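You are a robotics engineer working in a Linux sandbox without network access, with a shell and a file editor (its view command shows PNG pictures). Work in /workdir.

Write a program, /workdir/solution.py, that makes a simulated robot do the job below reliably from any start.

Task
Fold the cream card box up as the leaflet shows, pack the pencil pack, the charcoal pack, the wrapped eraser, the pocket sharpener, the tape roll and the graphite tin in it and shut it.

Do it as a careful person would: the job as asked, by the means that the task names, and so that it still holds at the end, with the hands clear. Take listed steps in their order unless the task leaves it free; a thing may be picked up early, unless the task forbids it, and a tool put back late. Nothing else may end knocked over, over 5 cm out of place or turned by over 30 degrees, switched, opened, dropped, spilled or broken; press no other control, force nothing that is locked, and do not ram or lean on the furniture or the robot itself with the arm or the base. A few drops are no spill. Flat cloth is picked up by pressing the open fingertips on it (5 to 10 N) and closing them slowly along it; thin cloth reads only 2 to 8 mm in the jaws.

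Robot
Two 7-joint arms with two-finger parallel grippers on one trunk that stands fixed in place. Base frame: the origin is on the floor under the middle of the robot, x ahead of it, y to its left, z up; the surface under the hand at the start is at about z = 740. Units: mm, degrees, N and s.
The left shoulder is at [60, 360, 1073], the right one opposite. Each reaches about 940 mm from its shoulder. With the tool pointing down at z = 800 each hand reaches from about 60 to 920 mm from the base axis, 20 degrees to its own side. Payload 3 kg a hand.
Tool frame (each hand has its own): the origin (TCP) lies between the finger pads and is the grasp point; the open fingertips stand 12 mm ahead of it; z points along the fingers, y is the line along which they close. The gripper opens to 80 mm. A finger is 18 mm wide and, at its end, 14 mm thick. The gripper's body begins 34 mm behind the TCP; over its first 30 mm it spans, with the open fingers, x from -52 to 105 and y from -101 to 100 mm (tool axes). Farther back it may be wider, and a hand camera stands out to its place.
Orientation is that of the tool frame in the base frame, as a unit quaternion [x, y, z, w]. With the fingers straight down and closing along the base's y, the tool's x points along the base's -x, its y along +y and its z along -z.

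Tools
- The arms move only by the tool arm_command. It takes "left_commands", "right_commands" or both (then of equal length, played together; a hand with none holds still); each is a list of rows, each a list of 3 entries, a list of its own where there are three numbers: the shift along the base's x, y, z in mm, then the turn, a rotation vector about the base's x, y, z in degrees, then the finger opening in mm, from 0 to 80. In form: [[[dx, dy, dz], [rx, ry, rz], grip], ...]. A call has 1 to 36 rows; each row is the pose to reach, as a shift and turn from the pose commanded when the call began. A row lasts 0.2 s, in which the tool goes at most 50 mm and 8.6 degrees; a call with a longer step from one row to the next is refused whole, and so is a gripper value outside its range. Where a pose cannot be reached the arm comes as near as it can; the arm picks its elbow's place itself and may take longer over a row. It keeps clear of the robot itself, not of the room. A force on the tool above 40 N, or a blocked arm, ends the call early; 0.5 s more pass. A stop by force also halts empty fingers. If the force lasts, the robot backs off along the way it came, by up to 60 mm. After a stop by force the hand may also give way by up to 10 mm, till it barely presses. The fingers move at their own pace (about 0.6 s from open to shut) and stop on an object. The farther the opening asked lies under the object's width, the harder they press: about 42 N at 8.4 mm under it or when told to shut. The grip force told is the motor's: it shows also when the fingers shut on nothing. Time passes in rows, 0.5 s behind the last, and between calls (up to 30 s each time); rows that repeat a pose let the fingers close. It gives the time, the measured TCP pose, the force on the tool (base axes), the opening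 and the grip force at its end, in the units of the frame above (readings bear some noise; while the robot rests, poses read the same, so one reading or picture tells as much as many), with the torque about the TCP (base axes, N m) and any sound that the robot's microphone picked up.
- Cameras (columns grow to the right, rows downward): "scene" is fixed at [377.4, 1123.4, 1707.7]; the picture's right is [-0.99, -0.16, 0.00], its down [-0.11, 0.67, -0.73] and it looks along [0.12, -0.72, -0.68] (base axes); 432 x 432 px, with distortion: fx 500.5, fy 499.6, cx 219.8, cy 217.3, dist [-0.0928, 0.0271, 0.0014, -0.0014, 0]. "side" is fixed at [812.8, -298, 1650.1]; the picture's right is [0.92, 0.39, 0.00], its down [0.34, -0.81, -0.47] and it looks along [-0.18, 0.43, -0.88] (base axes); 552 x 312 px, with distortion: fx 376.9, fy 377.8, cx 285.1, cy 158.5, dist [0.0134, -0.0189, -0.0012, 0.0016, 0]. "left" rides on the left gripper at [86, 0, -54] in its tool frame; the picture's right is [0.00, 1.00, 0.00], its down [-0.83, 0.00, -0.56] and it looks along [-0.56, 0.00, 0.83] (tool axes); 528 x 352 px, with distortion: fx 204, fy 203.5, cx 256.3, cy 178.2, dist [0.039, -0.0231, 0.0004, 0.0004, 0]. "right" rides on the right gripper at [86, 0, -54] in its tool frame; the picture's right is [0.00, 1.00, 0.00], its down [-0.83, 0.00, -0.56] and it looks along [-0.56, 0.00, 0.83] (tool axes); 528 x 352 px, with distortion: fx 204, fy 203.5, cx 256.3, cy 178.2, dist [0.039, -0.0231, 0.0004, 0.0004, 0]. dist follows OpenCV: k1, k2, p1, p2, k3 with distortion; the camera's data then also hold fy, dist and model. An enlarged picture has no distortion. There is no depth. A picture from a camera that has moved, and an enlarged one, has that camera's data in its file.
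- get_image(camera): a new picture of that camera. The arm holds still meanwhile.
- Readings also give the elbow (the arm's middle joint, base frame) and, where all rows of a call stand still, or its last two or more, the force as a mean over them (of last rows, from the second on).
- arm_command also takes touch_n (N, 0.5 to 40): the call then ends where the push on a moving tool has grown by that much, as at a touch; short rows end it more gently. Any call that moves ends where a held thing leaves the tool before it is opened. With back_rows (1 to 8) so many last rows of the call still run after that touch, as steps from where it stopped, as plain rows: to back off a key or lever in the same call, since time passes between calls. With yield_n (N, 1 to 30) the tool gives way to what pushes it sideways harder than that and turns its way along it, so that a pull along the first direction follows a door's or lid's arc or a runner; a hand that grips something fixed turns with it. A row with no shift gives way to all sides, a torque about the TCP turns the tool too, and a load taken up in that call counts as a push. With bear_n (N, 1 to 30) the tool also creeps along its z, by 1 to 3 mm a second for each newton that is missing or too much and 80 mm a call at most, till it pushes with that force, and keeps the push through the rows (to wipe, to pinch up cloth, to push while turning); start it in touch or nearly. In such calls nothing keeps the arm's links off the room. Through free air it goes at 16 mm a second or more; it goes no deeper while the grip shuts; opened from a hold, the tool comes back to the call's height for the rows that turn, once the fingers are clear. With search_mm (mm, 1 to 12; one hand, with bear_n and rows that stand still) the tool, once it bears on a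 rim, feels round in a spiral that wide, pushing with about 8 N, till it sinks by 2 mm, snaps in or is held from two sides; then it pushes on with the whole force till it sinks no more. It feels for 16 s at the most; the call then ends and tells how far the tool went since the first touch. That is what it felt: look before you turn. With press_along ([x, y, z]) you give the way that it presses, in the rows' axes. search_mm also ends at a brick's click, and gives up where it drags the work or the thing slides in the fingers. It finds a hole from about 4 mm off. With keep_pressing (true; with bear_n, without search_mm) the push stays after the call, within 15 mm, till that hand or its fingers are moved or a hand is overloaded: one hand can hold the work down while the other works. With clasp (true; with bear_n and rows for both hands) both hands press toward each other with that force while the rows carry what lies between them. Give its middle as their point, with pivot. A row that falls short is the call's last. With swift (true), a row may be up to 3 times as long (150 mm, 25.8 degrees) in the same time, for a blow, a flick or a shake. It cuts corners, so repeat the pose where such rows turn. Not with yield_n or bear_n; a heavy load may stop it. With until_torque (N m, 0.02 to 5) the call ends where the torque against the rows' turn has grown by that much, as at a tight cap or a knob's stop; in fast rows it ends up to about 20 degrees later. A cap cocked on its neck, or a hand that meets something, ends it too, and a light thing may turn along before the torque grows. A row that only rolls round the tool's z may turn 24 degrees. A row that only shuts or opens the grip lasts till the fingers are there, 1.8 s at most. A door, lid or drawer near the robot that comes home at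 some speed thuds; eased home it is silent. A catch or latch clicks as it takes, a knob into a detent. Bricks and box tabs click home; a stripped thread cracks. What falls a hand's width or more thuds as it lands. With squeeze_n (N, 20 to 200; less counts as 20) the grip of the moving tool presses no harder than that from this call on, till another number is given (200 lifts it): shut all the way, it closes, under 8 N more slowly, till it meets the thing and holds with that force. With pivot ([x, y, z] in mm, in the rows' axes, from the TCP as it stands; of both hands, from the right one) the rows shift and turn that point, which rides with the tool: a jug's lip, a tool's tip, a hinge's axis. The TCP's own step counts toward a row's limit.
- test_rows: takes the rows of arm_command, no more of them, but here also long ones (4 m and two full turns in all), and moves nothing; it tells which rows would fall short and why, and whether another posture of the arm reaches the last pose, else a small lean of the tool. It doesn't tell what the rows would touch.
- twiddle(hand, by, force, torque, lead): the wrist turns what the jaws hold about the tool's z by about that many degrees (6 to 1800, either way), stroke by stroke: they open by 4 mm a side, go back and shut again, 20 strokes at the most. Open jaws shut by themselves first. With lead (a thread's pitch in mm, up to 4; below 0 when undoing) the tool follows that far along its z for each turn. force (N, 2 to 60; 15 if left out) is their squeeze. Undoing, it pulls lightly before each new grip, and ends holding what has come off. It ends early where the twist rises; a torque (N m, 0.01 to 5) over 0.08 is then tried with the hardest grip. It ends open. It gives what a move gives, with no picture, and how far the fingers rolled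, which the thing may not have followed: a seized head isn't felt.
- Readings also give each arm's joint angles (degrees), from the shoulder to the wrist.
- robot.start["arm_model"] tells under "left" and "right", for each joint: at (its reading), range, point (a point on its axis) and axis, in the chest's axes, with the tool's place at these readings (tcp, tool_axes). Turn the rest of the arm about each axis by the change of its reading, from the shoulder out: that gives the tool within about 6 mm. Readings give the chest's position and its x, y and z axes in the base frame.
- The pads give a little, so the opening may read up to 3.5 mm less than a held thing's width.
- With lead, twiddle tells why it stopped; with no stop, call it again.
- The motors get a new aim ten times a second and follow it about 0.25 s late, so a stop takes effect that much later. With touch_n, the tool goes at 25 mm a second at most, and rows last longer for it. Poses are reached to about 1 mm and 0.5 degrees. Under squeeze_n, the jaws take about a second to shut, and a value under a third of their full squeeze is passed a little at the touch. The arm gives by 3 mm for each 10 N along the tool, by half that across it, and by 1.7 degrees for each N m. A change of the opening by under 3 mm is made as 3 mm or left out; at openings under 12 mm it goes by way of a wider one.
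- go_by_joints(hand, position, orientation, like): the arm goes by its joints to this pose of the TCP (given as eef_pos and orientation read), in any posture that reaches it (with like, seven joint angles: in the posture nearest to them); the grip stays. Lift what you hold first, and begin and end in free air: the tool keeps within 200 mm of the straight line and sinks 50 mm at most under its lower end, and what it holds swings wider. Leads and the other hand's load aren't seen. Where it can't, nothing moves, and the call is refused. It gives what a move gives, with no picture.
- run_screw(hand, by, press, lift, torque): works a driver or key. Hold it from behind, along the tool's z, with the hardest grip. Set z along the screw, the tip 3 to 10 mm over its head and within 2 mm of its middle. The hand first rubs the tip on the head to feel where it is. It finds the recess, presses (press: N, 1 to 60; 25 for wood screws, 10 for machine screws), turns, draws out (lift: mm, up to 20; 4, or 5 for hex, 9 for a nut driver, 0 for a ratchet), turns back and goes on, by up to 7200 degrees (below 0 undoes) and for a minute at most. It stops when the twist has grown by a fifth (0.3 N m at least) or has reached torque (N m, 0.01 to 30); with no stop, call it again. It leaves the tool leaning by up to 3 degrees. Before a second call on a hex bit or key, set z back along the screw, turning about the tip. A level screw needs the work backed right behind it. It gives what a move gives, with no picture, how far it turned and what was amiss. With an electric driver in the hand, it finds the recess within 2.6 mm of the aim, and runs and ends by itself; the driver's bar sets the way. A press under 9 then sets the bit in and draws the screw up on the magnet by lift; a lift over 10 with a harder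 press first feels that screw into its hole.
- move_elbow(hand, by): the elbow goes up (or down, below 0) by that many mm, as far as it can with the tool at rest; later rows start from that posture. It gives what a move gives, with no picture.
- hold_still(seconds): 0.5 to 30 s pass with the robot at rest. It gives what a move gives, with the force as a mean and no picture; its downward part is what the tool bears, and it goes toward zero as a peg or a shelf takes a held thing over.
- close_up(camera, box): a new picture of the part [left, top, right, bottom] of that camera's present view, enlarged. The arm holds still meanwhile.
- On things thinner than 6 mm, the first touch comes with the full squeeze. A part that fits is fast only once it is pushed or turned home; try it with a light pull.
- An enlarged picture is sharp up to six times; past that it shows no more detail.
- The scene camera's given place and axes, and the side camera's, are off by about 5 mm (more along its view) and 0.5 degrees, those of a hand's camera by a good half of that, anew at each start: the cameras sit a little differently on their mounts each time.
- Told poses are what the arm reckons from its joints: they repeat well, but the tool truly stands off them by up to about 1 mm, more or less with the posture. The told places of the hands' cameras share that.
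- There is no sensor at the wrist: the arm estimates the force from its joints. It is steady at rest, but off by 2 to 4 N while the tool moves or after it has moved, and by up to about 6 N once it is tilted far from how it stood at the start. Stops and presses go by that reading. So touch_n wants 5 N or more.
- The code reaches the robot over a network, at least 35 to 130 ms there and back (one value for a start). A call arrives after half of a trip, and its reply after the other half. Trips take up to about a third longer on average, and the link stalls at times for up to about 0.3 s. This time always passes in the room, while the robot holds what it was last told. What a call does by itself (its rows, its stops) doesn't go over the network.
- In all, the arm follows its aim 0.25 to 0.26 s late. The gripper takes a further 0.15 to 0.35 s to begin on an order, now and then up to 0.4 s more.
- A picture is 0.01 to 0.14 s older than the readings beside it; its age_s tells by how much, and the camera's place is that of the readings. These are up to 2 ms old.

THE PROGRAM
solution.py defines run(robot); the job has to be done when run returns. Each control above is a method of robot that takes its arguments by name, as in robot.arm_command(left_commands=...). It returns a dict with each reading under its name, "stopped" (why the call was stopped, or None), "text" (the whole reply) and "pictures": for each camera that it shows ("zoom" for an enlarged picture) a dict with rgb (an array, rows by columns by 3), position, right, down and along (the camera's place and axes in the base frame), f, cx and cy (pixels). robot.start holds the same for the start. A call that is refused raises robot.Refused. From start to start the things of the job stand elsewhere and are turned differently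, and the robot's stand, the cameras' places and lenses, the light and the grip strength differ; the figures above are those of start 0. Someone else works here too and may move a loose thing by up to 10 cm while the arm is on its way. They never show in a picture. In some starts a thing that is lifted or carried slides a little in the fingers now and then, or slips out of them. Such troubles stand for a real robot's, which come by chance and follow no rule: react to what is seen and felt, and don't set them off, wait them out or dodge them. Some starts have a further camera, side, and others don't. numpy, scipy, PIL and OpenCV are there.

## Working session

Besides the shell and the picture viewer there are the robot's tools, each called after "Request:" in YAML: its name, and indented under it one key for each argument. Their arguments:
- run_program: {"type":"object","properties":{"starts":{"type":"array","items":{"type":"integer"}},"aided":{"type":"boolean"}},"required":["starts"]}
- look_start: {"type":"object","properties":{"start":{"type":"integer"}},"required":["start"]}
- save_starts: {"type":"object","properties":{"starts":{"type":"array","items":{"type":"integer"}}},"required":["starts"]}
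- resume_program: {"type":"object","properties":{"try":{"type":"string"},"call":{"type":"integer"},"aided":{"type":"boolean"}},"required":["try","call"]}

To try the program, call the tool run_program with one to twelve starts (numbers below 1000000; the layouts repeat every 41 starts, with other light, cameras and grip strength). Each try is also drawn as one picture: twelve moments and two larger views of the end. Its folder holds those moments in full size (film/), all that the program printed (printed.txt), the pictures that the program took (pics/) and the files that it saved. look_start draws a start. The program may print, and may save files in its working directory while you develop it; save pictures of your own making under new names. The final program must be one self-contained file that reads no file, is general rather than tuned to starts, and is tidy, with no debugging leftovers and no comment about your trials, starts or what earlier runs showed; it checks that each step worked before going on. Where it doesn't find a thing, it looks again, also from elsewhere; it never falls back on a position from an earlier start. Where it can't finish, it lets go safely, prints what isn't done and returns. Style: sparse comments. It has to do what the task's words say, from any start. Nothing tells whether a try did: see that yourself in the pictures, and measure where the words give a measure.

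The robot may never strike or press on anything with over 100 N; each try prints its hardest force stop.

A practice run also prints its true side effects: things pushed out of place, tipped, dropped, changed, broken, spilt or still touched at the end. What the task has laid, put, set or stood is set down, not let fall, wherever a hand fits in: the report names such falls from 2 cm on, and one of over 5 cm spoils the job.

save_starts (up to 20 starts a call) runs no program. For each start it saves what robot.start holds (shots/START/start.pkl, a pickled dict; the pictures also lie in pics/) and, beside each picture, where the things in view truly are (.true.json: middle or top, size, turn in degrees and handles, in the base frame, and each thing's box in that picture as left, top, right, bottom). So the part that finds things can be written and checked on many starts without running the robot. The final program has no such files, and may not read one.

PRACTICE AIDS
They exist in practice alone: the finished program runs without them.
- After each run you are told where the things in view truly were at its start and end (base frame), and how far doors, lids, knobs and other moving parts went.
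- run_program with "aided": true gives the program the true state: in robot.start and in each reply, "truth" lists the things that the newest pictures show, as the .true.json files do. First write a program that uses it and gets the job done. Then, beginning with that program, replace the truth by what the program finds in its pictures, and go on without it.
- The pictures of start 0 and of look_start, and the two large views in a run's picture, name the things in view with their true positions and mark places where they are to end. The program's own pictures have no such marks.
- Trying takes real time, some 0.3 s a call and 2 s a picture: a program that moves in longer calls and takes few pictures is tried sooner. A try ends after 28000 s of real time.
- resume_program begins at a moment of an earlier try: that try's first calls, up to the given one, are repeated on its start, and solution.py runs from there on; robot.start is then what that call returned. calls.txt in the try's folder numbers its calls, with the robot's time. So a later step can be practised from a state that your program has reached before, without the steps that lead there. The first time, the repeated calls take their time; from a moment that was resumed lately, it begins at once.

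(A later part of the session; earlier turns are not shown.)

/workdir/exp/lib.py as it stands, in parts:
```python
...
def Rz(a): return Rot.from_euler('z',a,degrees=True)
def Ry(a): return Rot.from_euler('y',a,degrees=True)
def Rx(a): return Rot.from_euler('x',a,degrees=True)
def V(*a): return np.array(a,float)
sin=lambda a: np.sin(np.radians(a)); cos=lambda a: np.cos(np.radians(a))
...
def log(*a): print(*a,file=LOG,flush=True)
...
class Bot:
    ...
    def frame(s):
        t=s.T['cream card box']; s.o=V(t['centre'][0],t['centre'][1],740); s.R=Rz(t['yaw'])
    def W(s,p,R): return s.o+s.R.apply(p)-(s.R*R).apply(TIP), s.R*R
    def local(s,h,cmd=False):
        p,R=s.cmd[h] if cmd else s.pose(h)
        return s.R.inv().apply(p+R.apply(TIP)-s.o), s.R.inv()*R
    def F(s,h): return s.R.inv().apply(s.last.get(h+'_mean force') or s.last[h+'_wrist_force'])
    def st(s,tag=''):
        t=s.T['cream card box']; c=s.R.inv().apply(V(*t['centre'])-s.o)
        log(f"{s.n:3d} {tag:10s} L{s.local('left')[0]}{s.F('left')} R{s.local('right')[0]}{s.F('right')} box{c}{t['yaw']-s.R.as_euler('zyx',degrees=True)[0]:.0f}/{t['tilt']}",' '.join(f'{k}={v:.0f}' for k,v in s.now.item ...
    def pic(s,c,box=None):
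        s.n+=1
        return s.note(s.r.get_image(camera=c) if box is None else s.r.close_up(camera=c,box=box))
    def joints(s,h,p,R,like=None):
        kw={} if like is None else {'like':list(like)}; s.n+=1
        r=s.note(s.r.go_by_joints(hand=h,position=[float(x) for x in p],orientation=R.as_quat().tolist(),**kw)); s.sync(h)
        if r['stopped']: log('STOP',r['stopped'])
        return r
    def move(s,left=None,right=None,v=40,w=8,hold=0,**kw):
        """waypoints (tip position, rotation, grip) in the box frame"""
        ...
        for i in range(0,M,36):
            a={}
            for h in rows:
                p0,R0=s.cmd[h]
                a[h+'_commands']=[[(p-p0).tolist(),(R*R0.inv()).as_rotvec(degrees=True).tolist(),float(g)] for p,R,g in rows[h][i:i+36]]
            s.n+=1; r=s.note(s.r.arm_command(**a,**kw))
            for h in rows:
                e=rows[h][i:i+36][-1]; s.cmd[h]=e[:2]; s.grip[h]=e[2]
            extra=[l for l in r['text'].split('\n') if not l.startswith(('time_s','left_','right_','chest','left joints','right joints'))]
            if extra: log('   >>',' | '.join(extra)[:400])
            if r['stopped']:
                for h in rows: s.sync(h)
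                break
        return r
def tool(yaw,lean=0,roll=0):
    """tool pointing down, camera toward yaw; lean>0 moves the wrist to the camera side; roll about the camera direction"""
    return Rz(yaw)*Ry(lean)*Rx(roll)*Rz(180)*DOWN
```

Request:
run_program:
  starts: [2]
  aided: true

```text
start 2: the program ran to its end; ended at 42 s after 26 calls; force stops 0; side effects: set box is still touched; picture: runs/009_start2/film.png
truly, at the start (base frame, mm): cream card box middle [540.0, 159.0, 741.0], turned -94.0 degrees; pencil pack middle [459.0, -186.0, 753.0], turned 105.0 degrees; cream card box inside top [542.0, 159.0, 743.0], turned -94.0 degrees; charcoal pack middle [521.0, -179.0, 753.0], turned 105.0 degrees; wrapped eraser middle [590.0, -200.0, 753.0], turned 105.0 degrees; pocket sharpener middle [565.0, -108.0, 755.0], turned 105.0 degrees; tape roll middle [652.0, -184.0, 754.0], turned 105.0 degrees; graphite tin middle [627.0, -91.0, 754.0], turned 105.0 degrees; cream card box back wall middle [640.0, 152.0, 741.0], turned to -0.0 degrees (shut 90.0, open 0.0); goods tray middle [551.0, -161.0, 746.0], turned 105.0 degrees; cream card box lid middle [735.0, 147.0, 741.0], turned to 0.0 degrees (shut 90.0, open 0.0); cream card box left back ear middle [647.0, 277.0, 741.0], turned to 0.0 degrees (shut 90.0, open 0.0); cream card box right back ear middle [632.0, 28.0, 741.0], turned to 0.0 degrees (shut 90.0, open 0.0); cream card box left side middle [548.0, 284.0, 741.0], turned to 0.0 degrees (shut 90.0, open 0.0); cream card box right side middle [532.0, 34.0, 741.0], turned to 0.0 degrees (shut 90.0, open 0.0); cream card box left lid wing middle [745.0, 261.0, 741.0], turned to 0.0 degrees (shut 90.0, open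 0.0)
truly, at the end (base frame, mm): cream card box middle [541.0, 159.0, 741.0], turned -94.0 degrees; pencil pack middle [459.0, -186.0, 753.0], turned 105.0 degrees; cream card box inside top [542.0, 159.0, 743.0], turned -94.0 degrees; charcoal pack middle [521.0, -179.0, 753.0], turned 105.0 degrees; wrapped eraser middle [590.0, -200.0, 753.0], turned 105.0 degrees; pocket sharpener middle [565.0, -108.0, 755.0], turned 105.0 degrees; tape roll middle [652.0, -184.0, 754.0], turned 105.0 degrees; graphite tin middle [627.0, -91.0, 754.0], turned 105.0 degrees; cream card box left side middle [549.0, 284.0, 742.0], turned to 1.2 degrees (shut 90.0, open 0.0); cream card box right side middle [533.0, 34.0, 742.0], turned to 0.0 degrees (shut 90.0, open 0.0); cream card box back wall middle [641.0, 153.0, 741.0], turned to 0.0 degrees (shut 90.0, open 0.0); cream card box front wall middle [441.0, 165.0, 741.0], turned to 0.0 degrees (shut 90.0, open 0.0); cream card box left back ear middle [648.0, 277.0, 742.0], turned to 0.0 degrees (shut 90.0, open 0.0); cream card box left front ear middle [446.0, 290.0, 742.0], turned to 0.0 degrees (shut 90.0, open 0.0); cream card box right back ear middle [632.0, 28.0, 742.0], turned to 0.0 degrees (shut 90.0, open 0.0); cream card box right front ear middle [431.0, 41.0, 742.0], turned to 0.0 degrees (shut 90.0, open 0.0)
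truly, parts that move: cream card box back wall turns from 90 (shut) to 0 (open) degrees: -0 at the start, -0 to -0 on the way, 0 at the end; cream card box lid turns from 90 (shut) to 0 (open) degrees: 0 at the start, 0 to 0 on the way, 0 at the end; cream card box left back ear turns from 90 (shut) to 0 (open) degrees: 0 at the start, 0 to 0 on the way, 0 at the end; cream card box right back ear turns from 90 (shut) to 0 (open) degrees: 0 at the start, 0 to 0 on the way, 0 at the end; cream card box left side turns from 90 (shut) to 0 (open) degrees: 0 at the start, 0 to 3.2 on the way, 1.2 at the end; cream card box right side turns from 90 (shut) to 0 (open) degrees: 0 at the start, 0 to 0 on the way, 0 at the end; cream card box left lid wing turns from 90 (shut) to 0 (open) degrees: 0 at the start, 0 to 0 on the way, 0 at the end; cream card box left front ear turns from 90 (shut) to 0 (open) degrees: -0 at the start, -0 to -0 on the way, 0 at the end
```

```bash
cd /workdir; R=$(ls -d runs/* | tail -1); ls $R; cat $R/log.txt
```

```text
calls.txt
film
film.png
log.txt
pics
printed.txt
solution.py
  1            L[-164.5   -1.1  149.8][1.3 1.3 0.4] R[ 50.4   0.1 150. ][-0.3  1.4  0.3] box[0. 0. 1.]0/0 
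  2            L[-164.5   -1.1  149.8][1.3 1.3 0.4] R[ 50.4   0.1 150. ][-0.3  1.4  0.3] box[0. 0. 1.]0/0 
  3            L[-165.2   -0.2    9.8][0.5 0.3 1.6] R[49.7  0.1 12. ][-0.5 -0.1  1. ] box[0. 0. 1.]0/0 
  4 hold       L[-165.3   -0.5    9.8][0.3 0.4 0.4] R[49.3  0.4  2.3][ 1.9 -1.4  9.4] box[0. 0. 1.]0/0 
  5 table      L[-165.2   -0.2    0.3][ 0.9 -1.   5. ] R[49.3  0.4  2.3][ 1.4 -0.9  9.1] box[-0.1  1.   1. ]0/0 
  6 table      L[-165.1   -0.3    0.3][0.1 0.8 1.6] R[49.3  0.4  2.3][ 1.5 -1.1  9.3] box[-0.1  1.   1. ]0/0 
  7 push       L[-159.9   -0.3    0.3][-1.3  0.   3. ] R[49.3  0.4  2.3][ 1.5 -1.   9.3] box[-0.1  1.   1. ]0/0 
  8 push       L[-158.4   -0.6    0.4][-0.2  1.2  1.2] R[49.3  0.4  2.3][ 1.4 -1.   9.3] box[-0.1  1.   1. ]0/0 
  9 push       L[-157.7   -0.     0.3][-0.5  0.8  1.3] R[49.3  0.4  2.3][ 1.4 -1.   9.3] box[-0.1  1.   1. ]0/0 
 10 push       L[-157.6   -0.     0.3][-3.6  1.6  1. ] R[49.3  0.4  2.3][ 1.6 -1.1  9.4] box[-0.1  1.   1. ]0/0 
 11 push       L[-157.4   -0.1    0.4][-6.6  1.8  0.9] R[49.4  0.4  2.3][ 2.  -1.2  9.6] box[-0.1  1.   1. ]0/0 
 13 a3         L[-157.3    0.     1.7][-3.2  1.   0.3] R[49.4  0.4  2.3][ 2.  -1.2  9.6] box[-0.1  1.   1. ]0/0 Ls=1
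 14 a6         L[-157.1    0.3    4.2][-5.2  1.   0.1] R[49.5  0.6  2.3][ 2.3 -1.2  9.7] box[-0.1  1.   1. ]0/0 Ls=3
 15 a10        L[-154.7   -0.     7.5][-0.   0.2  0.4] R[49.5  0.6  2.3][ 2.1 -1.1  9.5] box[-0.1  1.   1. ]0/0 Ls=1
 16 a15        L[-154.2   -0.3   11.4][ 0.4  0.  -0.1] R[49.5  0.6  2.3][ 2.1 -1.   9.5] box[-0.1  1.   1. ]0/0 Ls=1
 17 a20        L[-152.7   -0.4   14.9][ 0.1  0.9 -0.1] R[49.5  0.6  2.3][ 1.9 -1.   9.4] box[-0.1  1.   1. ]0/0 Ls=1
 18 a30        L[-149.5   -0.4   22.1][-0.1  0.5  0.3] R[49.5  0.6  2.3][ 2.  -0.9  9.4] box[-0.1  1.   1. ]0/0 Ls=1
 19 a45        L[-140.3   -0.    27.9][-0.7  0.2  0.3] R[49.5  0.6  2.3][ 1.9 -0.9  9.4] box[-0.1  1.   1. ]0/0 Ls=1
 20 a60        L[-128.3   -0.2   27.9][-0.3 -0.2  0.5] R[49.4  0.5  2.3][ 1.8 -0.9  9.4] box[-0.1  1.   1. ]0/0 Ls=1
 21 a75        L[-119.4   -0.3   27.6][-0.7  0.6  1.1] R[49.4  0.5  2.3][ 1.8 -0.8  9.4] box[-0.1  1.   1. ]0/0 Ls=1
 22 a90        L[-112.5   -0.2   27.9][-0.6  0.6  0.3] R[49.4  0.6  2.3][ 1.7 -0.8  9.4] box[-0.1  1.   1. ]0/0 Ls=1
 24 rel        L[-165.    -0.1   27.8][0.8 1.4 0.4] R[49.4  0.6  2.3][ 1.7 -0.8  9.4] box[-0.1  1.   1. ]0/0 Ls=1
 25 rel        L[-165.    -0.1   27.8][0.9 1.5 0.4] R[49.3  0.6  2.3][ 1.6 -0.7  9.3] box[-0.1  1.   1. ]0/0 Ls=1
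```

```bash
cd /workdir; cat > exp/e2.py <<'E'
def run(robot):
    b=Bot(robot); b.frame()
    b.move(left=((-165,0,150),tool(180),0),right=((50,0,150),tool(0),60)); b.st()
    b.pic('left'); b.st()
    b.move(left=((-165,0,10),),right=((50,0,12),)); b.st()
    b.move(right=((50,0,-9),),v=3,hold=3); b.st('hold')
    for pre in (3,4.5,6):
        b.move(left=[((-165,0,10),),((-165,0,-0.5),),((-160,0,-.5),)],v=5,hold=1)
        b.move(left=((-157.5+pre,0,-0.2),),v=2,hold=1); b.st('pre%g'%pre)
        b.move(left=[((-101.5-47*cos(a)-9+pre,0,47*sin(a)),) for a in (3,6,10,15,20,25)],v=10,hold=2); b.st('a25')
        if b.now['Ls']>15: break
    b.pic('left',[156,128,356,278])
    b.move(left=((-145,0,15),),v=3,hold=3); b.st('in')
    for a in (45,60,75,90):
        x=-101.5-18/np.tan(np.radians(a))-9-1.5
        b.move(left=((x,0,18),),v=3,hold=3); b.st('a%d'%a)
    b.pic('left')
    b.move(left=((-165,0,18),),v=10,hold=3); b.st('rel')
    b.move(left=((-165,0,18),),v=10,hold=20); b.st('rel')
    b.pic('left')
E
cat exp/lib.py exp/e2.py > solution.py
```

```text
(no output)
```

Request:
run_program:
  starts: [2]
  aided: true

```text
start 2: the program ran to its end; ended at 42 s after 23 calls; force stops 0; side effects: set box is still touched; picture: runs/010_start2/film.png
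truly, at the start (base frame, mm): cream card box middle [540.0, 159.0, 741.0], turned -94.0 degrees; pencil pack middle [459.0, -186.0, 753.0], turned 105.0 degrees; cream card box inside top [542.0, 159.0, 743.0], turned -94.0 degrees; charcoal pack middle [521.0, -179.0, 753.0], turned 105.0 degrees; wrapped eraser middle [590.0, -200.0, 753.0], turned 105.0 degrees; pocket sharpener middle [565.0, -108.0, 755.0], turned 105.0 degrees; tape roll middle [652.0, -184.0, 754.0], turned 105.0 degrees; graphite tin middle [627.0, -91.0, 754.0], turned 105.0 degrees; cream card box back wall middle [640.0, 152.0, 741.0], turned to -0.0 degrees (shut 90.0, open 0.0); goods tray middle [551.0, -161.0, 746.0], turned 105.0 degrees; cream card box lid middle [735.0, 147.0, 741.0], turned to 0.0 degrees (shut 90.0, open 0.0); cream card box left back ear middle [647.0, 277.0, 741.0], turned to 0.0 degrees (shut 90.0, open 0.0); cream card box right back ear middle [632.0, 28.0, 741.0], turned to 0.0 degrees (shut 90.0, open 0.0); cream card box left side middle [548.0, 284.0, 741.0], turned to 0.0 degrees (shut 90.0, open 0.0); cream card box right side middle [532.0, 34.0, 741.0], turned to 0.0 degrees (shut 90.0, open 0.0); cream card box left lid wing middle [745.0, 261.0, 741.0], turned to 0.0 degrees (shut 90.0, open 0.0)
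truly, at the end (base frame, mm): cream card box middle [541.0, 159.0, 741.0], turned -93.0 degrees; pencil pack middle [459.0, -186.0, 753.0], turned 105.0 degrees; cream card box inside top [543.0, 159.0, 743.0], turned -93.0 degrees; charcoal pack middle [521.0, -179.0, 753.0], turned 105.0 degrees; wrapped eraser middle [590.0, -200.0, 753.0], turned 105.0 degrees; pocket sharpener middle [565.0, -108.0, 755.0], turned 105.0 degrees; tape roll middle [652.0, -184.0, 754.0], turned 105.0 degrees; graphite tin middle [627.0, -91.0, 754.0], turned 105.0 degrees; cream card box left side middle [549.0, 284.0, 742.0], turned to 0.2 degrees (shut 90.0, open 0.0); cream card box right side middle [534.0, 34.0, 741.0], turned to 0.0 degrees (shut 90.0, open 0.0); cream card box left back ear middle [648.0, 278.0, 742.0], turned to 0.0 degrees (shut 90.0, open 0.0); cream card box back wall middle [641.0, 153.0, 741.0], turned to 0.0 degrees (shut 90.0, open 0.0); cream card box front wall middle [441.0, 165.0, 742.0], turned to 0.0 degrees (shut 90.0, open 0.0); cream card box left front ear middle [446.0, 290.0, 742.0], turned to 0.0 degrees (shut 90.0, open 0.0); cream card box right back ear middle [633.0, 29.0, 741.0], turned to 0.0 degrees (shut 90.0, open 0.0); cream card box right front ear middle [431.0, 41.0, 742.0], turned to 0.0 degrees (shut 90.0, open 0.0)
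truly, parts that move: cream card box back wall turns from 90 (shut) to 0 (open) degrees: -0 at the start, -0 to -0 on the way, 0 at the end; cream card box lid turns from 90 (shut) to 0 (open) degrees: 0 at the start, 0 to 0 on the way, 0 at the end; cream card box left back ear turns from 90 (shut) to 0 (open) degrees: 0 at the start, 0 to 0 on the way, 0 at the end; cream card box right back ear turns from 90 (shut) to 0 (open) degrees: 0 at the start, 0 to 0 on the way, 0 at the end; cream card box left side turns from 90 (shut) to 0 (open) degrees: 0 at the start, 0 to 0.8 on the way, 0.2 at the end; cream card box right side turns from 90 (shut) to 0 (open) degrees: 0 at the start, 0 to 0 on the way, 0 at the end; cream card box left lid wing turns from 90 (shut) to 0 (open) degrees: 0 at the start, 0 to 0 on the way, 0 at the end; cream card box left front ear turns from 90 (shut) to 0 (open) degrees: -0 at the start, -0 to -0 on the way, 0 at the end
```

```bash
cd /workdir; R=$(ls -d runs/* | tail -1); cat $R/log.txt
```

```text
  1            L[-165.1   -0.2  149.6][1.2 0.7 0.3] R[ 50.   -0.1 150. ][-0.3  1.6  0.4] box[0. 0. 1.]0/0 
  2            L[-165.1   -0.2  149.6][1.2 0.7 0.3] R[ 50.   -0.1 150. ][-0.3  1.6  0.4] box[0. 0. 1.]0/0 
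  3            L[-165.     0.4   10.6][0.3 0.9 0.9] R[49.9 -0.2 11.8][-0.6  1.5  0.5] box[0. 0. 1.]0/0 
  4 hold       L[-164.8   -1.1    9.9][-0.4  0.7  0.6] R[49.6  0.5  2.1][ 6.8 -5.1 21.9] box[0. 0. 1.]0/0 
  6 pre3       L[-157.5   -0.3    0.4][-7.  -0.4  3.4] R[49.5  0.6  2.1][ 6.2 -4.8 21.8] box[-0.1  1.   1. ]0/0 
  7 a25        L[-150.1   -0.2   20. ][ 0.3 -0.2  0.4] R[49.4  0.6  2.1][ 6.1 -4.4 21.6] box[-0.1  1.   1. ]0/0 Ls=1
  9 pre4.5     L[-157.5   -0.4    0.3][-13.5  -0.    3.2] R[49.3  0.7  2.1][ 5.9 -4.2 21.3] box[-0.1  1.   1. ]0/0 Ls=1
 10 a25        L[-148.2   -0.3   20.2][0.1 0.5 0.1] R[49.4  0.7  2.1][ 5.7 -4.  21.5] box[-0.1  1.   1. ]0/0 Ls=1
 12 pre6       L[-157.5   -0.1    0.2][-16.6   0.5   2.7] R[49.5  1.   2.1][ 6.5 -3.9 21.7] box[-0.1  1.   1. ]1/0 Ls=1
 13 a25        L[-146.8   -0.3   20.1][-0.1  0.4 -0.6] R[49.7  1.3  2.1][ 6.4 -3.6 21.6] box[-0.1  1.   1. ]1/0 
 15 in         L[-145.    -0.4   15.4][0.3 0.7 1.2] R[49.7  1.3  2.1][ 6.2 -3.5 21.5] box[-0.1  1.   1. ]1/0 
 16 a45        L[-130.3   -0.7   18.3][-0.3  0.9  1.4] R[49.6  1.4  2.1][ 5.9 -3.2 21.3] box[-0.1  1.   1. ]1/0 
 17 a60        L[-122.2   -0.2   18.3][-0.2 -0.3  0.3] R[49.5  1.4  2.1][ 5.7 -3.2 21.3] box[-0.1  1.   1. ]1/0 
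 18 a75        L[-116.5   -0.2   18.1][-0.7  1.2  0.7] R[49.5  1.4  2.1][ 5.6 -3.1 21.3] box[-0.1  1.   1. ]1/0 
 19 a90        L[-112.    -0.4   17.6][-0.7  1.2  0.8] R[49.4  1.4  2.1][ 5.5 -3.  21.3] box[-0.1  1.   1. ]1/0 
 21 rel        L[-164.4   -0.1   18.3][0.9 1.1 0.5] R[49.4  1.4  2.1][ 5.2 -2.9 21.2] box[-0.1  1.   1. ]1/0 
 22 rel        L[-164.4   -0.1   18.2][0.8 1.1 0.5] R[49.2  1.5  2.1][ 5.  -2.7 21.1] box[-0.1  1.   1. ]1/0 
```

```bash
cd /workdir; sed -i "s/{k}={v:.0f}/{k}={v:.1f}/; s/abs(v)>0.5/abs(v)>0.15/" exp/lib.py; cat > exp/e2.py <<'E'
def run(robot):
    b=Bot(robot); b.frame()
    b.move(left=((-165,0,150),tool(180),0),right=((80,0,150),tool(0),60)); b.st()
    b.pic('left'); b.st()
    b.move(left=((-165,0,10),),right=((80,0,12),)); b.st()
    b.move(right=((80,0,-7),),v=3,hold=3); b.st('hold')
    def trial(tag,R,g,off,dz,pre,zs):
        b.move(left=[((b.local('left',True)[0][0]-3,0,20),),((-156+off,0,20),R,g)],hold=2)
        b.move(left=[((-153+off,0,dz-0.5),),((-150+off,0,dz-.5),)],v=5,hold=1)
        b.move(left=((-148.5+off+pre,0,dz-0.2),),v=2,hold=1); b.st(tag)
        for z in zs:
            b.move(left=((-101.5-np.sqrt(47**2-z*z)+off+pre,0,z+dz),),v=2); b.st('  z%g'%z)
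    zs=(1,2,3,4.5,6,9,12)
    trial('xface',tool(180),0,-9,0,3,zs)
    trial('outer',tool(90),0,-14.5,0,3,zs)
    trial('pad',tool(90)*Rx(0) if 0 else Ry(-3)*tool(90),80,40,2.8,3,zs)
    b.pic('left'); b.pic('right'); b.pic('scene')
E
cat exp/lib.py exp/e2.py > solution.py
```

```text
(no output)
```

Request:
run_program:
  starts: [2]
  aided: true

```text
start 2: the program ran to its end; ended at 43 s after 37 calls; force stops 1, the hardest at 66 N; side effects: set box is still touched; picture: runs/011_start2/film.png
truly, at the start (base frame, mm): cream card box middle [540.0, 159.0, 741.0], turned -94.0 degrees; pencil pack middle [459.0, -186.0, 753.0], turned 105.0 degrees; cream card box inside top [542.0, 159.0, 743.0], turned -94.0 degrees; charcoal pack middle [521.0, -179.0, 753.0], turned 105.0 degrees; wrapped eraser middle [590.0, -200.0, 753.0], turned 105.0 degrees; pocket sharpener middle [565.0, -108.0, 755.0], turned 105.0 degrees; tape roll middle [652.0, -184.0, 754.0], turned 105.0 degrees; graphite tin middle [627.0, -91.0, 754.0], turned 105.0 degrees; cream card box back wall middle [640.0, 152.0, 741.0], turned to -0.0 degrees (shut 90.0, open 0.0); goods tray middle [551.0, -161.0, 746.0], turned 105.0 degrees; cream card box lid middle [735.0, 147.0, 741.0], turned to 0.0 degrees (shut 90.0, open 0.0); cream card box left back ear middle [647.0, 277.0, 741.0], turned to 0.0 degrees (shut 90.0, open 0.0); cream card box right back ear middle [632.0, 28.0, 741.0], turned to 0.0 degrees (shut 90.0, open 0.0); cream card box left side middle [548.0, 284.0, 741.0], turned to 0.0 degrees (shut 90.0, open 0.0); cream card box right side middle [532.0, 34.0, 741.0], turned to 0.0 degrees (shut 90.0, open 0.0); cream card box left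 lid wing middle [745.0, 261.0, 741.0], turned to 0.0 degrees (shut 90.0, open 0.0)
truly, at the end (base frame, mm): cream card box middle [544.0, 101.0, 741.0], turned -89.0 degrees; pencil pack middle [459.0, -195.0, 753.0], turned 100.0 degrees; cream card box inside top [546.0, 101.0, 743.0], turned -89.0 degrees; charcoal pack middle [522.0, -193.0, 753.0], turned 101.0 degrees; wrapped eraser middle [589.0, -219.0, 753.0], turned 101.0 degrees; pocket sharpener middle [570.0, -122.0, 755.0], turned 101.0 degrees; tape roll middle [652.0, -203.0, 754.0], turned 102.0 degrees; graphite tin middle [633.0, -108.0, 754.0], turned 101.0 degrees; cream card box left side middle [543.0, 226.0, 744.0], turned to 5.3 degrees (shut 90.0, open 0.0); cream card box front wall middle [444.0, 99.0, 742.0], turned to 0.5 degrees (shut 90.0, open 0.0); cream card box right side middle [546.0, -25.0, 742.0], turned to 1.0 degrees (shut 90.0, open 0.0); cream card box left back ear middle [642.0, 227.0, 744.0], turned to -0.0 degrees (shut 90.0, open 0.0); cream card box back wall middle [645.0, 102.0, 742.0], turned to -0.0 degrees (shut 90.0, open 0.0); cream card box left front ear middle [440.0, 224.0, 744.0], turned to -0.0 degrees (shut 90.0, open 0.0); cream card box wall top middle [417.0, 99.0, 742.0], turned to -0.1 degrees (shut 90.0, open 0.0); cream card box right front ear middle [444.0, -26.0, 742.0], turned to 0.3 degrees (shut 90.0, open 0.0)
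truly, parts that move: cream card box back wall turns from 90 (shut) to 0 (open) degrees: -0 at the start, -0 to 0.2 on the way, -0 at the end; cream card box lid turns from 90 (shut) to 0 (open) degrees: 0 at the start, 0 to 0 on the way, 0 at the end; cream card box left back ear turns from 90 (shut) to 0 (open) degrees: 0 at the start, 0 to 0 on the way, -0 at the end; cream card box right back ear turns from 90 (shut) to 0 (open) degrees: 0 at the start, 0 to 0 on the way, 0 at the end; cream card box left side turns from 90 (shut) to 0 (open) degrees: 0 at the start, 0 to 9.9 on the way, 5.3 at the end; cream card box right side turns from 90 (shut) to 0 (open) degrees: 0 at the start, 0 to 1.3 on the way, 1 at the end; cream card box left lid wing turns from 90 (shut) to 0 (open) degrees: 0 at the start, 0 to 0 on the way, 0 at the end; cream card box left front ear turns from 90 (shut) to 0 (open) degrees: -0 at the start, -0 to -0 on the way, -0 at the end
```

```bash
cd /workdir; R=$(ls -d runs/* | tail -1); cat $R/log.txt | sed 's/ R\[[^]]*\]\[[^]]*\]//'
```

```text
  1            L[-164.9   -0.5  149.5][1.4 0.6 1.7] box[0. 0. 1.]0/0 
  2            L[-164.9   -0.5  149.5][1.4 0.6 1.7] box[0. 0. 1.]0/0 
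  3            L[-164.6   -0.3    9.7][-0.7  0.3  0.8] box[0. 0. 1.]0/0 
  4 hold       L[-164.6   -0.8    9.9][-0.6  0.5  0. ] box[-0.1  1.   1. ]0/0 
  7 xface      L[-157.7   -0.     0.3][-9.9 -0.1  3.1] box[-0.1  1.   1. ]0/0 
  8   z1       L[-157.6   -0.     0.3][-10.    0.7   0.7] box[-0.1  1.   1. ]0/0 
  9   z2       L[-157.7   -0.     1.2][-10.4   1.4   0.1] box[-0.1  1.   1. ]0/0 Ls=1.0
 10   z3       L[-157.5   -0.     1.9][-11.    1.3  -0.3] box[-0.1  1.   1. ]0/0 Ls=2.1
 11   z4.5     L[-157.6   -0.2    3.8][-10.9   0.6  -1.2] box[-0.1  1.   1. ]0/0 Ls=4.1
 12   z6       L[-153.4   -0.2    5.8][ 0.9 -0.   0.5] box[-0.1  1.   1. ]0/0 Ls=1.0
 13   z9       L[-153.4   -0.5    8.9][ 0.8  0.6 -0.2] box[-0.1  1.   1. ]0/0 Ls=1.0
 14   z12      L[-152.6   -0.2   11.5][-0.1  0.5  0.5] box[-0.1  1.   1. ]1/0 Ls=1.0
 17 outer      L[-162.1   -0.     0.3][-7.1 -1.1  4.1] box[-0.1  1.   1. ]1/0 Ls=1.0
 18   z1       L[-162.     0.     0.3][-7.3 -0.2  1.5] box[-0.1  1.   1. ]1/0 Ls=1.0
 19   z2       L[-162.     0.1    1.1][-7.4  0.5  0.9] box[-0.1  1.   1. ]1/0 Ls=1.8
 20   z3       L[-161.9   -0.1    2.3][-7.   0.2  0.3] box[-0.1  1.   1. ]1/0 Ls=3.1
 21   z4.5     L[-161.9   -0.2    3.7][-6.4  0.7 -0.4] box[-0.1  1.   1. ]1/0 Ls=5.0
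 22   z6       L[-161.2   -0.1    5.2][-4.3  1.7 -0.8] box[-0.1  1.   2. ]1/0 Ls=6.6
 23   z9       L[-160.7   -0.2    7.8][-5.5  0.6 -1.8] box[-0.1  1.   2. ]1/0 Ls=8.3 Rs=0.4
 24   z12      L[-160.5   -0.    10.9][-5.9  1.2 -1.3] box[-0.1  1.   3. ]1/1 Ls=9.9 Rs=0.8 bw=0.2
   >> stops so far: 1, the hardest at 66 N | stopped in row 4 (right hand): the force on the tool passed its limit at 66 N (the readings are from after the stop); the commanded pose is now the measured one
   >> stops so far: 1, the hardest at 66 N
   >> stops so far: 1, the hardest at 66 N
 27 pad        L[-108.2   -0.8    2.6][-0.4  0.7  3.1] box[57.6  8.   2. ]5/0 Ls=1.4 fw=0.5 Rs=1.0 RF=0.3
   >> stops so far: 1, the hardest at 66 N
 28   z1       L[-108.2   -0.8    2.9][-0.4  0.9  1.9] box[57.6  8.   1. ]5/0 Ls=2.1 fw=0.5 Rs=1.0 RF=0.3
   >> stops so far: 1, the hardest at 66 N
 29   z2       L[-108.1   -1.2    4.1][1.1 0.6 1.9] box[57.6  8.   1. ]5/0 Ls=4.6 fw=0.5 Rs=1.0 RF=0.3
   >> stops so far: 1, the hardest at 66 N
 30   z3       L[-107.4   -0.3    4.9][-0.3  0.4  0.8] box[57.6  8.   2. ]5/0 Ls=5.3 fw=0.5 Rs=1.0 RF=0.3
   >> stops so far: 1, the hardest at 66 N
 31   z4.5     L[-107.2   -0.3    6.2][0.2 0.1 0.1] box[57.6  8.   2. ]5/0 Ls=5.3 fw=0.5 Rs=1.0 RF=0.3
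   >> stops so far: 1, the hardest at 66 N
 32   z6       L[-107.1   -0.4    8.2][0.  0.  0.1] box[57.6  8.   2. ]5/0 Ls=5.3 fw=0.5 Rs=1.0 RF=0.3
   >> stops so far: 1, the hardest at 66 N
 33   z9       L[-107.4   -0.5   11. ][ 0.   0.9 -0.4] box[57.6  8.   1. ]5/0 Ls=5.3 fw=0.5 Rs=1.0 RF=0.3
   >> stops so far: 1, the hardest at 66 N
 34   z12      L[-106.4    0.3   13.2][ 0.7  0.1 -0.1] box[57.6  8.   2. ]5/0 Ls=5.3 fw=0.5 Rs=1.0 RF=0.3
```

```bash
cd /workdir; sed -i "s/'left joints','right joints'/'left joints','right joints','stops so far'/" exp/lib.py; cat > exp/e2.py <<'E'
def run(robot):
    b=Bot(robot); b.frame()
    b.move(left=((-125,0,150),Ry(-3)*tool(90),80),right=((60,0,150),tool(0),60)); b.st()
    b.pic('left'); b.st()
    b.move(left=((-115,0,14),),right=((60,0,12),)); b.st()
    b.move(right=((60,0,-7),),v=3,hold=3); b.st('hold')
    off=40; dz=2.8; pre=3
    b.move(left=[((-153+off,0,dz-0.5),),((-150+off,0,dz-.5),)],v=5,hold=1); b.st()
    b.move(left=((-148.5+off+pre,0,dz-0.2),),v=2,hold=1); b.st('pad')
    for z in (2,5,9,13,17,21):
        b.move(left=((-101.5-np.sqrt(47**2-z*z)+off+pre,0,z+dz),),v=2); b.st('  z%g'%z)
    b.pic('left'); b.pic('right'); b.pic('scene')
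    if b.now['Ls']<15: return
    for a in (35,45,55,65,75):
        b.move(left=((-101.5-47*cos(a)+off+1,0,47*sin(a)-8+dz),),v=2); b.st('  a%g'%a)
    b.move(left=((-160+off,0,40),),v=5); b.st('rel')
    b.move(left=((-160+off,0,40),),hold=20); b.st('rel')
    b.pic('left'); b.pic('scene')
E
cat exp/lib.py exp/e2.py > solution.py
```

```text
(no output)
```

Request:
run_program:
  starts: [2]
  aided: true

```text
start 2: the program ran to its end; ended at 18 s after 15 calls; force stops 0; side effects: none; picture: runs/012_start2/film.png
truly, at the start (base frame, mm): cream card box middle [540.0, 159.0, 741.0], turned -94.0 degrees; pencil pack middle [459.0, -186.0, 753.0], turned 105.0 degrees; cream card box inside top [542.0, 159.0, 743.0], turned -94.0 degrees; charcoal pack middle [521.0, -179.0, 753.0], turned 105.0 degrees; wrapped eraser middle [590.0, -200.0, 753.0], turned 105.0 degrees; pocket sharpener middle [565.0, -108.0, 755.0], turned 105.0 degrees; tape roll middle [652.0, -184.0, 754.0], turned 105.0 degrees; graphite tin middle [627.0, -91.0, 754.0], turned 105.0 degrees; cream card box back wall middle [640.0, 152.0, 741.0], turned to -0.0 degrees (shut 90.0, open 0.0); goods tray middle [551.0, -161.0, 746.0], turned 105.0 degrees; cream card box lid middle [735.0, 147.0, 741.0], turned to 0.0 degrees (shut 90.0, open 0.0); cream card box left back ear middle [647.0, 277.0, 741.0], turned to 0.0 degrees (shut 90.0, open 0.0); cream card box right back ear middle [632.0, 28.0, 741.0], turned to 0.0 degrees (shut 90.0, open 0.0); cream card box left side middle [548.0, 284.0, 741.0], turned to 0.0 degrees (shut 90.0, open 0.0); cream card box right side middle [532.0, 34.0, 741.0], turned to 0.0 degrees (shut 90.0, open 0.0); cream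 card box left lid wing middle [745.0, 261.0, 741.0], turned to 0.0 degrees (shut 90.0, open 0.0)
truly, at the end (base frame, mm): cream card box middle [540.0, 159.0, 741.0], turned -94.0 degrees; pencil pack middle [459.0, -186.0, 753.0], turned 105.0 degrees; cream card box inside top [542.0, 159.0, 743.0], turned -94.0 degrees; charcoal pack middle [521.0, -179.0, 753.0], turned 105.0 degrees; wrapped eraser middle [590.0, -200.0, 753.0], turned 105.0 degrees; pocket sharpener middle [565.0, -108.0, 755.0], turned 105.0 degrees; tape roll middle [652.0, -184.0, 754.0], turned 105.0 degrees; graphite tin middle [627.0, -91.0, 754.0], turned 105.0 degrees; cream card box right side middle [532.0, 34.0, 741.0], turned to 0.0 degrees (shut 90.0, open 0.0); cream card box left side middle [548.0, 284.0, 741.0], turned to 0.0 degrees (shut 90.0, open 0.0); cream card box right front ear middle [430.0, 40.0, 741.0], turned to -0.0 degrees (shut 90.0, open 0.0); cream card box right back ear middle [632.0, 28.0, 741.0], turned to 0.0 degrees (shut 90.0, open 0.0); cream card box left back ear middle [647.0, 277.0, 741.0], turned to 0.0 degrees (shut 90.0, open 0.0); cream card box front wall middle [440.0, 165.0, 741.0], turned to -0.0 degrees (shut 90.0, open 0.0); cream card box back wall middle [640.0, 152.0, 741.0], turned to -0.0 degrees (shut 90.0, open 0.0); cream card box left front ear middle [446.0, 290.0, 741.0], turned to -0.0 degrees (shut 90.0, open 0.0)
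truly, parts that move: cream card box back wall turns from 90 (shut) to 0 (open) degrees: -0 at the start, -0 to -0 on the way, -0 at the end; cream card box lid turns from 90 (shut) to 0 (open) degrees: 0 at the start, 0 to 0 on the way, 0 at the end; cream card box left back ear turns from 90 (shut) to 0 (open) degrees: 0 at the start, 0 to 0 on the way, 0 at the end; cream card box right back ear turns from 90 (shut) to 0 (open) degrees: 0 at the start, 0 to 0 on the way, 0 at the end; cream card box left side turns from 90 (shut) to 0 (open) degrees: 0 at the start, 0 to 0 on the way, 0 at the end; cream card box right side turns from 90 (shut) to 0 (open) degrees: 0 at the start, 0 to 0 on the way, 0 at the end; cream card box left lid wing turns from 90 (shut) to 0 (open) degrees: 0 at the start, 0 to 0 on the way, 0 at the end; cream card box right front ear turns from 90 (shut) to 0 (open) degrees: -0 at the start, -0 to -0 on the way, -0 at the end
```

```bash
cd /workdir; R=$(ls -d runs/* | tail -1); cat $R/log.txt | sed 's/ R\[[^]]*\]\[[^]]*\]//'
```

```text
   >> left hand out of reach, approached as far as the arm can: row 21 (row 21: the arm would meet the other arm; short by 10.0 mm and 10.0 degrees) | right hand out of reach, approached as far as the arm can: row 21 (row 21: the arm would meet the other arm; short by 8.0 mm and 2.0 degrees)
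  1            L[-108.8   11.2  165.9][0.4 0.9 0.6] box[0. 0. 1.]0/0 
  2            L[-108.8   11.2  165.9][0.4 0.9 0.6] box[0. 0. 1.]0/0 
   >> left hand out of reach, approached as far as the arm can: row 1 (row 1: the arm would meet the other arm; short by 7.0 mm and 0.0 degrees)
  3            L[-106.6   11.7  138.4][-0.1 -0.6  1.6] box[0. 0. 1.]0/0 
  4 hold       L[-106.5   11.7  138.5][-0.2 -0.8  1.8] box[0. 0. 1.]0/0 
   >> left hand out of reach, approached as far as the arm can: row 4 (row 4: the arm would meet the other arm; short by 4.0 mm and 0.0 degrees)
  5            L[-105.4   11.   129.4][0.9 0.2 1.7] box[0. 0. 1.]0/0 
   >> left hand out of reach, approached as far as the arm can: row 2 (row 2: the arm would meet the other arm; short by 3.0 mm and 0.0 degrees)
  6 pad        L[-105.4   11.   129.4][0.9 0.2 1.7] box[0. 0. 1.]0/0 
  7   z2       L[-105.4   11.1  131.5][0.9 0.3 1.3] box[0. 0. 1.]0/0 
  8   z5       L[-104.8   11.8  134.3][ 0.1 -0.2  1.1] box[0. 0. 1.]0/0 
  9   z9       L[-104.5   11.7  137.8][ 0.3 -0.3  0.3] box[0. 0. 1.]0/0 
 10   z13      L[-104.2   11.6  141.6][0.3 0.2 0.2] box[0. 0. 1.]0/0 
   >> left hand out of reach, approached as far as the arm can: row 3 (row 3: the arm would meet the other arm; short by 4.0 mm and 0.0 degrees)
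 11   z17      L[-104.2   11.6  141.6][0.2 0.3 0.2] box[0. 0. 1.]0/0 
   >> left hand out of reach, approached as far as the arm can: row 3 (row 3: the arm would meet the other arm; short by 4.0 mm and 0.0 degrees)
 12   z21      L[-104.2   11.6  141.6][0.3 0.3 0.3] box[0. 0. 1.]0/0 
```

```bash
cd /workdir; sed -i "s/            if r\['stopped'\]:/            if r['stopped'] or 'out of reach' in r['text']:/" exp/lib.py; cat > exp/e2.py <<'E'
def run(robot):
    b=Bot(robot); b.frame()
    b.move(left=((-125,0,150),Ry(-3)*tool(90),80),right=((70,0,150),tool(0,25),60)); b.st()
    b.pic('left'); b.st()
    b.move(left=((-115,0,14),),right=((70,0,15),)); b.st()
    b.move(right=((70,0,-3),),v=3,hold=3); b.st('hold'); log(b.local('right')[0],b.F('right'))
    off=40; dz=2.8; pre=3
    b.move(left=[((-153+off,0,dz-0.5),),((-150+off,0,dz-.5),)],v=5,hold=1); b.st()
    b.move(left=((-148.5+off+pre,0,dz-0.2),),v=2,hold=1); b.st('pad')
    for z in (2,5,9,13,17,21):
        b.move(left=((-101.5-np.sqrt(47**2-z*z)+off+pre,0,z+dz),),v=2); b.st('  z%g'%z)
    b.pic('left'); b.pic('right'); b.pic('scene')
    if b.now['Ls']<15: return
    for a in (35,45,55):
        b.move(left=((-101.5-47*cos(a)+off+1,0,47*sin(a)-2+dz),),v=2); b.st('  a%g'%a)
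    b.move(left=((-160+off,0,40),),v=5); b.st('rel')
    b.move(left=((-160+off,0,40),),hold=20); b.st('rel')
    b.pic('left'); b.pic('scene')
E
cat exp/lib.py exp/e2.py > solution.py
```

```text
(no output)
```

Request:
run_program:
  starts: [2]
  aided: true

```text
start 2: the program ran to its end; ended at 20 s after 15 calls; force stops 0; side effects: set box is still touched; picture: runs/013_start2/film.png
truly, at the start (base frame, mm): cream card box middle [540.0, 159.0, 741.0], turned -94.0 degrees; pencil pack middle [459.0, -186.0, 753.0], turned 105.0 degrees; cream card box inside top [542.0, 159.0, 743.0], turned -94.0 degrees; charcoal pack middle [521.0, -179.0, 753.0], turned 105.0 degrees; wrapped eraser middle [590.0, -200.0, 753.0], turned 105.0 degrees; pocket sharpener middle [565.0, -108.0, 755.0], turned 105.0 degrees; tape roll middle [652.0, -184.0, 754.0], turned 105.0 degrees; graphite tin middle [627.0, -91.0, 754.0], turned 105.0 degrees; cream card box back wall middle [640.0, 152.0, 741.0], turned to -0.0 degrees (shut 90.0, open 0.0); goods tray middle [551.0, -161.0, 746.0], turned 105.0 degrees; cream card box lid middle [735.0, 147.0, 741.0], turned to 0.0 degrees (shut 90.0, open 0.0); cream card box left back ear middle [647.0, 277.0, 741.0], turned to 0.0 degrees (shut 90.0, open 0.0); cream card box right back ear middle [632.0, 28.0, 741.0], turned to 0.0 degrees (shut 90.0, open 0.0); cream card box left side middle [548.0, 284.0, 741.0], turned to 0.0 degrees (shut 90.0, open 0.0); cream card box right side middle [532.0, 34.0, 741.0], turned to 0.0 degrees (shut 90.0, open 0.0); cream card box left lid wing middle [745.0, 261.0, 741.0], turned to 0.0 degrees (shut 90.0, open 0.0)
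truly, at the end (base frame, mm): cream card box middle [541.0, 159.0, 741.0], turned -94.0 degrees; pencil pack middle [459.0, -186.0, 753.0], turned 105.0 degrees; cream card box inside top [543.0, 159.0, 743.0], turned -94.0 degrees; charcoal pack middle [521.0, -179.0, 753.0], turned 105.0 degrees; wrapped eraser middle [590.0, -200.0, 753.0], turned 105.0 degrees; pocket sharpener middle [565.0, -108.0, 755.0], turned 105.0 degrees; tape roll middle [652.0, -184.0, 754.0], turned 105.0 degrees; graphite tin middle [627.0, -91.0, 754.0], turned 105.0 degrees; cream card box left side middle [549.0, 284.0, 742.0], turned to -0.0 degrees (shut 90.0, open 0.0); cream card box right side middle [533.0, 34.0, 741.0], turned to 0.0 degrees (shut 90.0, open 0.0); cream card box left back ear middle [648.0, 278.0, 742.0], turned to 0.0 degrees (shut 90.0, open 0.0); cream card box left front ear middle [446.0, 290.0, 742.0], turned to 0.0 degrees (shut 90.0, open 0.0); cream card box right back ear middle [633.0, 28.0, 741.0], turned to 0.0 degrees (shut 90.0, open 0.0); cream card box right front ear middle [431.0, 41.0, 742.0], turned to -0.0 degrees (shut 90.0, open 0.0); cream card box front wall middle [441.0, 165.0, 742.0], turned to 0.0 degrees (shut 90.0, open 0.0); cream card box back wall middle [641.0, 153.0, 741.0], turned to 0.0 degrees (shut 90.0, open 0.0)
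truly, parts that move: cream card box back wall turns from 90 (shut) to 0 (open) degrees: -0 at the start, -0 to -0 on the way, 0 at the end; cream card box lid turns from 90 (shut) to 0 (open) degrees: 0 at the start, 0 to 0 on the way, 0 at the end; cream card box left back ear turns from 90 (shut) to 0 (open) degrees: 0 at the start, 0 to 0 on the way, 0 at the end; cream card box right back ear turns from 90 (shut) to 0 (open) degrees: 0 at the start, 0 to 0 on the way, 0 at the end; cream card box left side turns from 90 (shut) to 0 (open) degrees: 0 at the start, 0 to 0 on the way, -0 at the end; cream card box right side turns from 90 (shut) to 0 (open) degrees: 0 at the start, 0 to 0 on the way, 0 at the end; cream card box left lid wing turns from 90 (shut) to 0 (open) degrees: 0 at the start, 0 to 0 on the way, 0 at the end; cream card box right front ear turns from 90 (shut) to 0 (open) degrees: -0 at the start, -0 to -0 on the way, -0 at the end
```

```bash
cd /workdir; R=$(ls -d runs/* | tail -1); cat $R/log.txt | sed 's/ R\[[^]]*\]\[[^]]*\]//'
```

```text
   >> left hand out of reach, approached as far as the arm can: row 21 (row 21: the arm would meet the other arm; short by 6.0 mm and 6.0 degrees)
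  1            L[-110.7   10.   163.5][-0.   0.2  2.2] box[0. 0. 1.]0/0 
  2            L[-110.7   10.   163.5][-0.   0.2  2.2] box[0. 0. 1.]0/0 
  3            L[-115.2   -0.1   13.2][0.1 0.9 1.8] box[0. 0. 1.]0/0 
  4 hold       L[-115.1   -0.3   13.9][0.2 0.5 1.9] box[-0.1  1.   1. ]0/0 
[70.5  0.8  6. ] [ 4.  -5.6 18.3]
  5            L[-111.7    0.7    4.7][-2.7  0.9  5.3] box[-0.1  1.   1. ]0/0 
  6 pad        L[-108.2    0.6    4.8][-4.8 -0.3  7.4] box[-0.1  1.   1. ]0/0 
  7   z2       L[-106.4    0.2    5.4][-2.4  0.3  3.6] box[-0.1  1.   1. ]0/0 
  8   z5       L[-105.6   -0.6    7.9][-0.1  0.6  0. ] box[-0.1  1.   1. ]0/0 
  9   z9       L[-104.7   -0.8   11.6][1.  0.6 0.5] box[-0.1  1.   1. ]0/0 
 10   z13      L[-103.7   -0.2   16.1][0.5 0.5 0. ] box[-0.1  1.   1. ]0/0 
 11   z17      L[-102.5   -0.4   19.9][-0.7  0.4  0.5] box[-0.1  1.   1. ]0/0 
 12   z21      L[-100.5   -0.    23.5][0.3 0.6 0.1] box[-0.1  1.   1. ]0/0 
```

```bash
cd /workdir; cat >> exp/lib.py <<'E'
def test(b,**poses):
    a={}
    for h,ps in poses.items():
        p0,R0=b.cmd[h]; a[h+'_commands']=[]
        for q in ps:
            p,R=b.W(V(*q[0]),q[1]); a[h+'_commands'].append([(p-p0).tolist(),(R*R0.inv()).as_rotvec(degrees=True).tolist(),q[2]])
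    return b.r.test_rows(**a)
E
cat > exp/e3.py <<'E'
import re
def run(robot):
    b=Bot(robot); b.o=V(520,100,740); b.R=Rz(-90)
    b.move(left=((-250,0,150),tool(180),0),right=((100,0,150),tool(0),0)); b.st()
    r=test(b,left=[((-250+10*i,0,150),tool(180),0) for i in range(35)])
    log({k:v for k,v in r.items() if k not in('truth','pictures')})
    for ry,rl in ((0,0),(0,25),(-90,0),(90,0)):
        b.move(right=((100,0,150),tool(ry,rl),0))
        for ly,ll,lr in ((180,0,0),(180,25,0),(180,45,0),(90,0,0),(270,0,0),(270,0,25),(270,0,-25)):
            b.move(left=((-200,0,150),tool(ly,ll,lr),0))
            r=test(b,left=[((-200+10*i,0,150),tool(ly,ll,lr),0) for i in range(35)])
            m=re.search(r'row (\d+)[^:]*: ([^;]*); short by ([\d.]+) mm',r['text'])
            log('R',ry,rl,'L',ly,ll,lr,'gap',300-10*(int(m[1])-1)+float(m[3]) if m else r['text'][:200],m[2] if m else '')
        b.move(left=((-250,0,150),tool(180),0))
E
cat exp/lib.py exp/e3.py > solution.py
```

```text
(no output)
```

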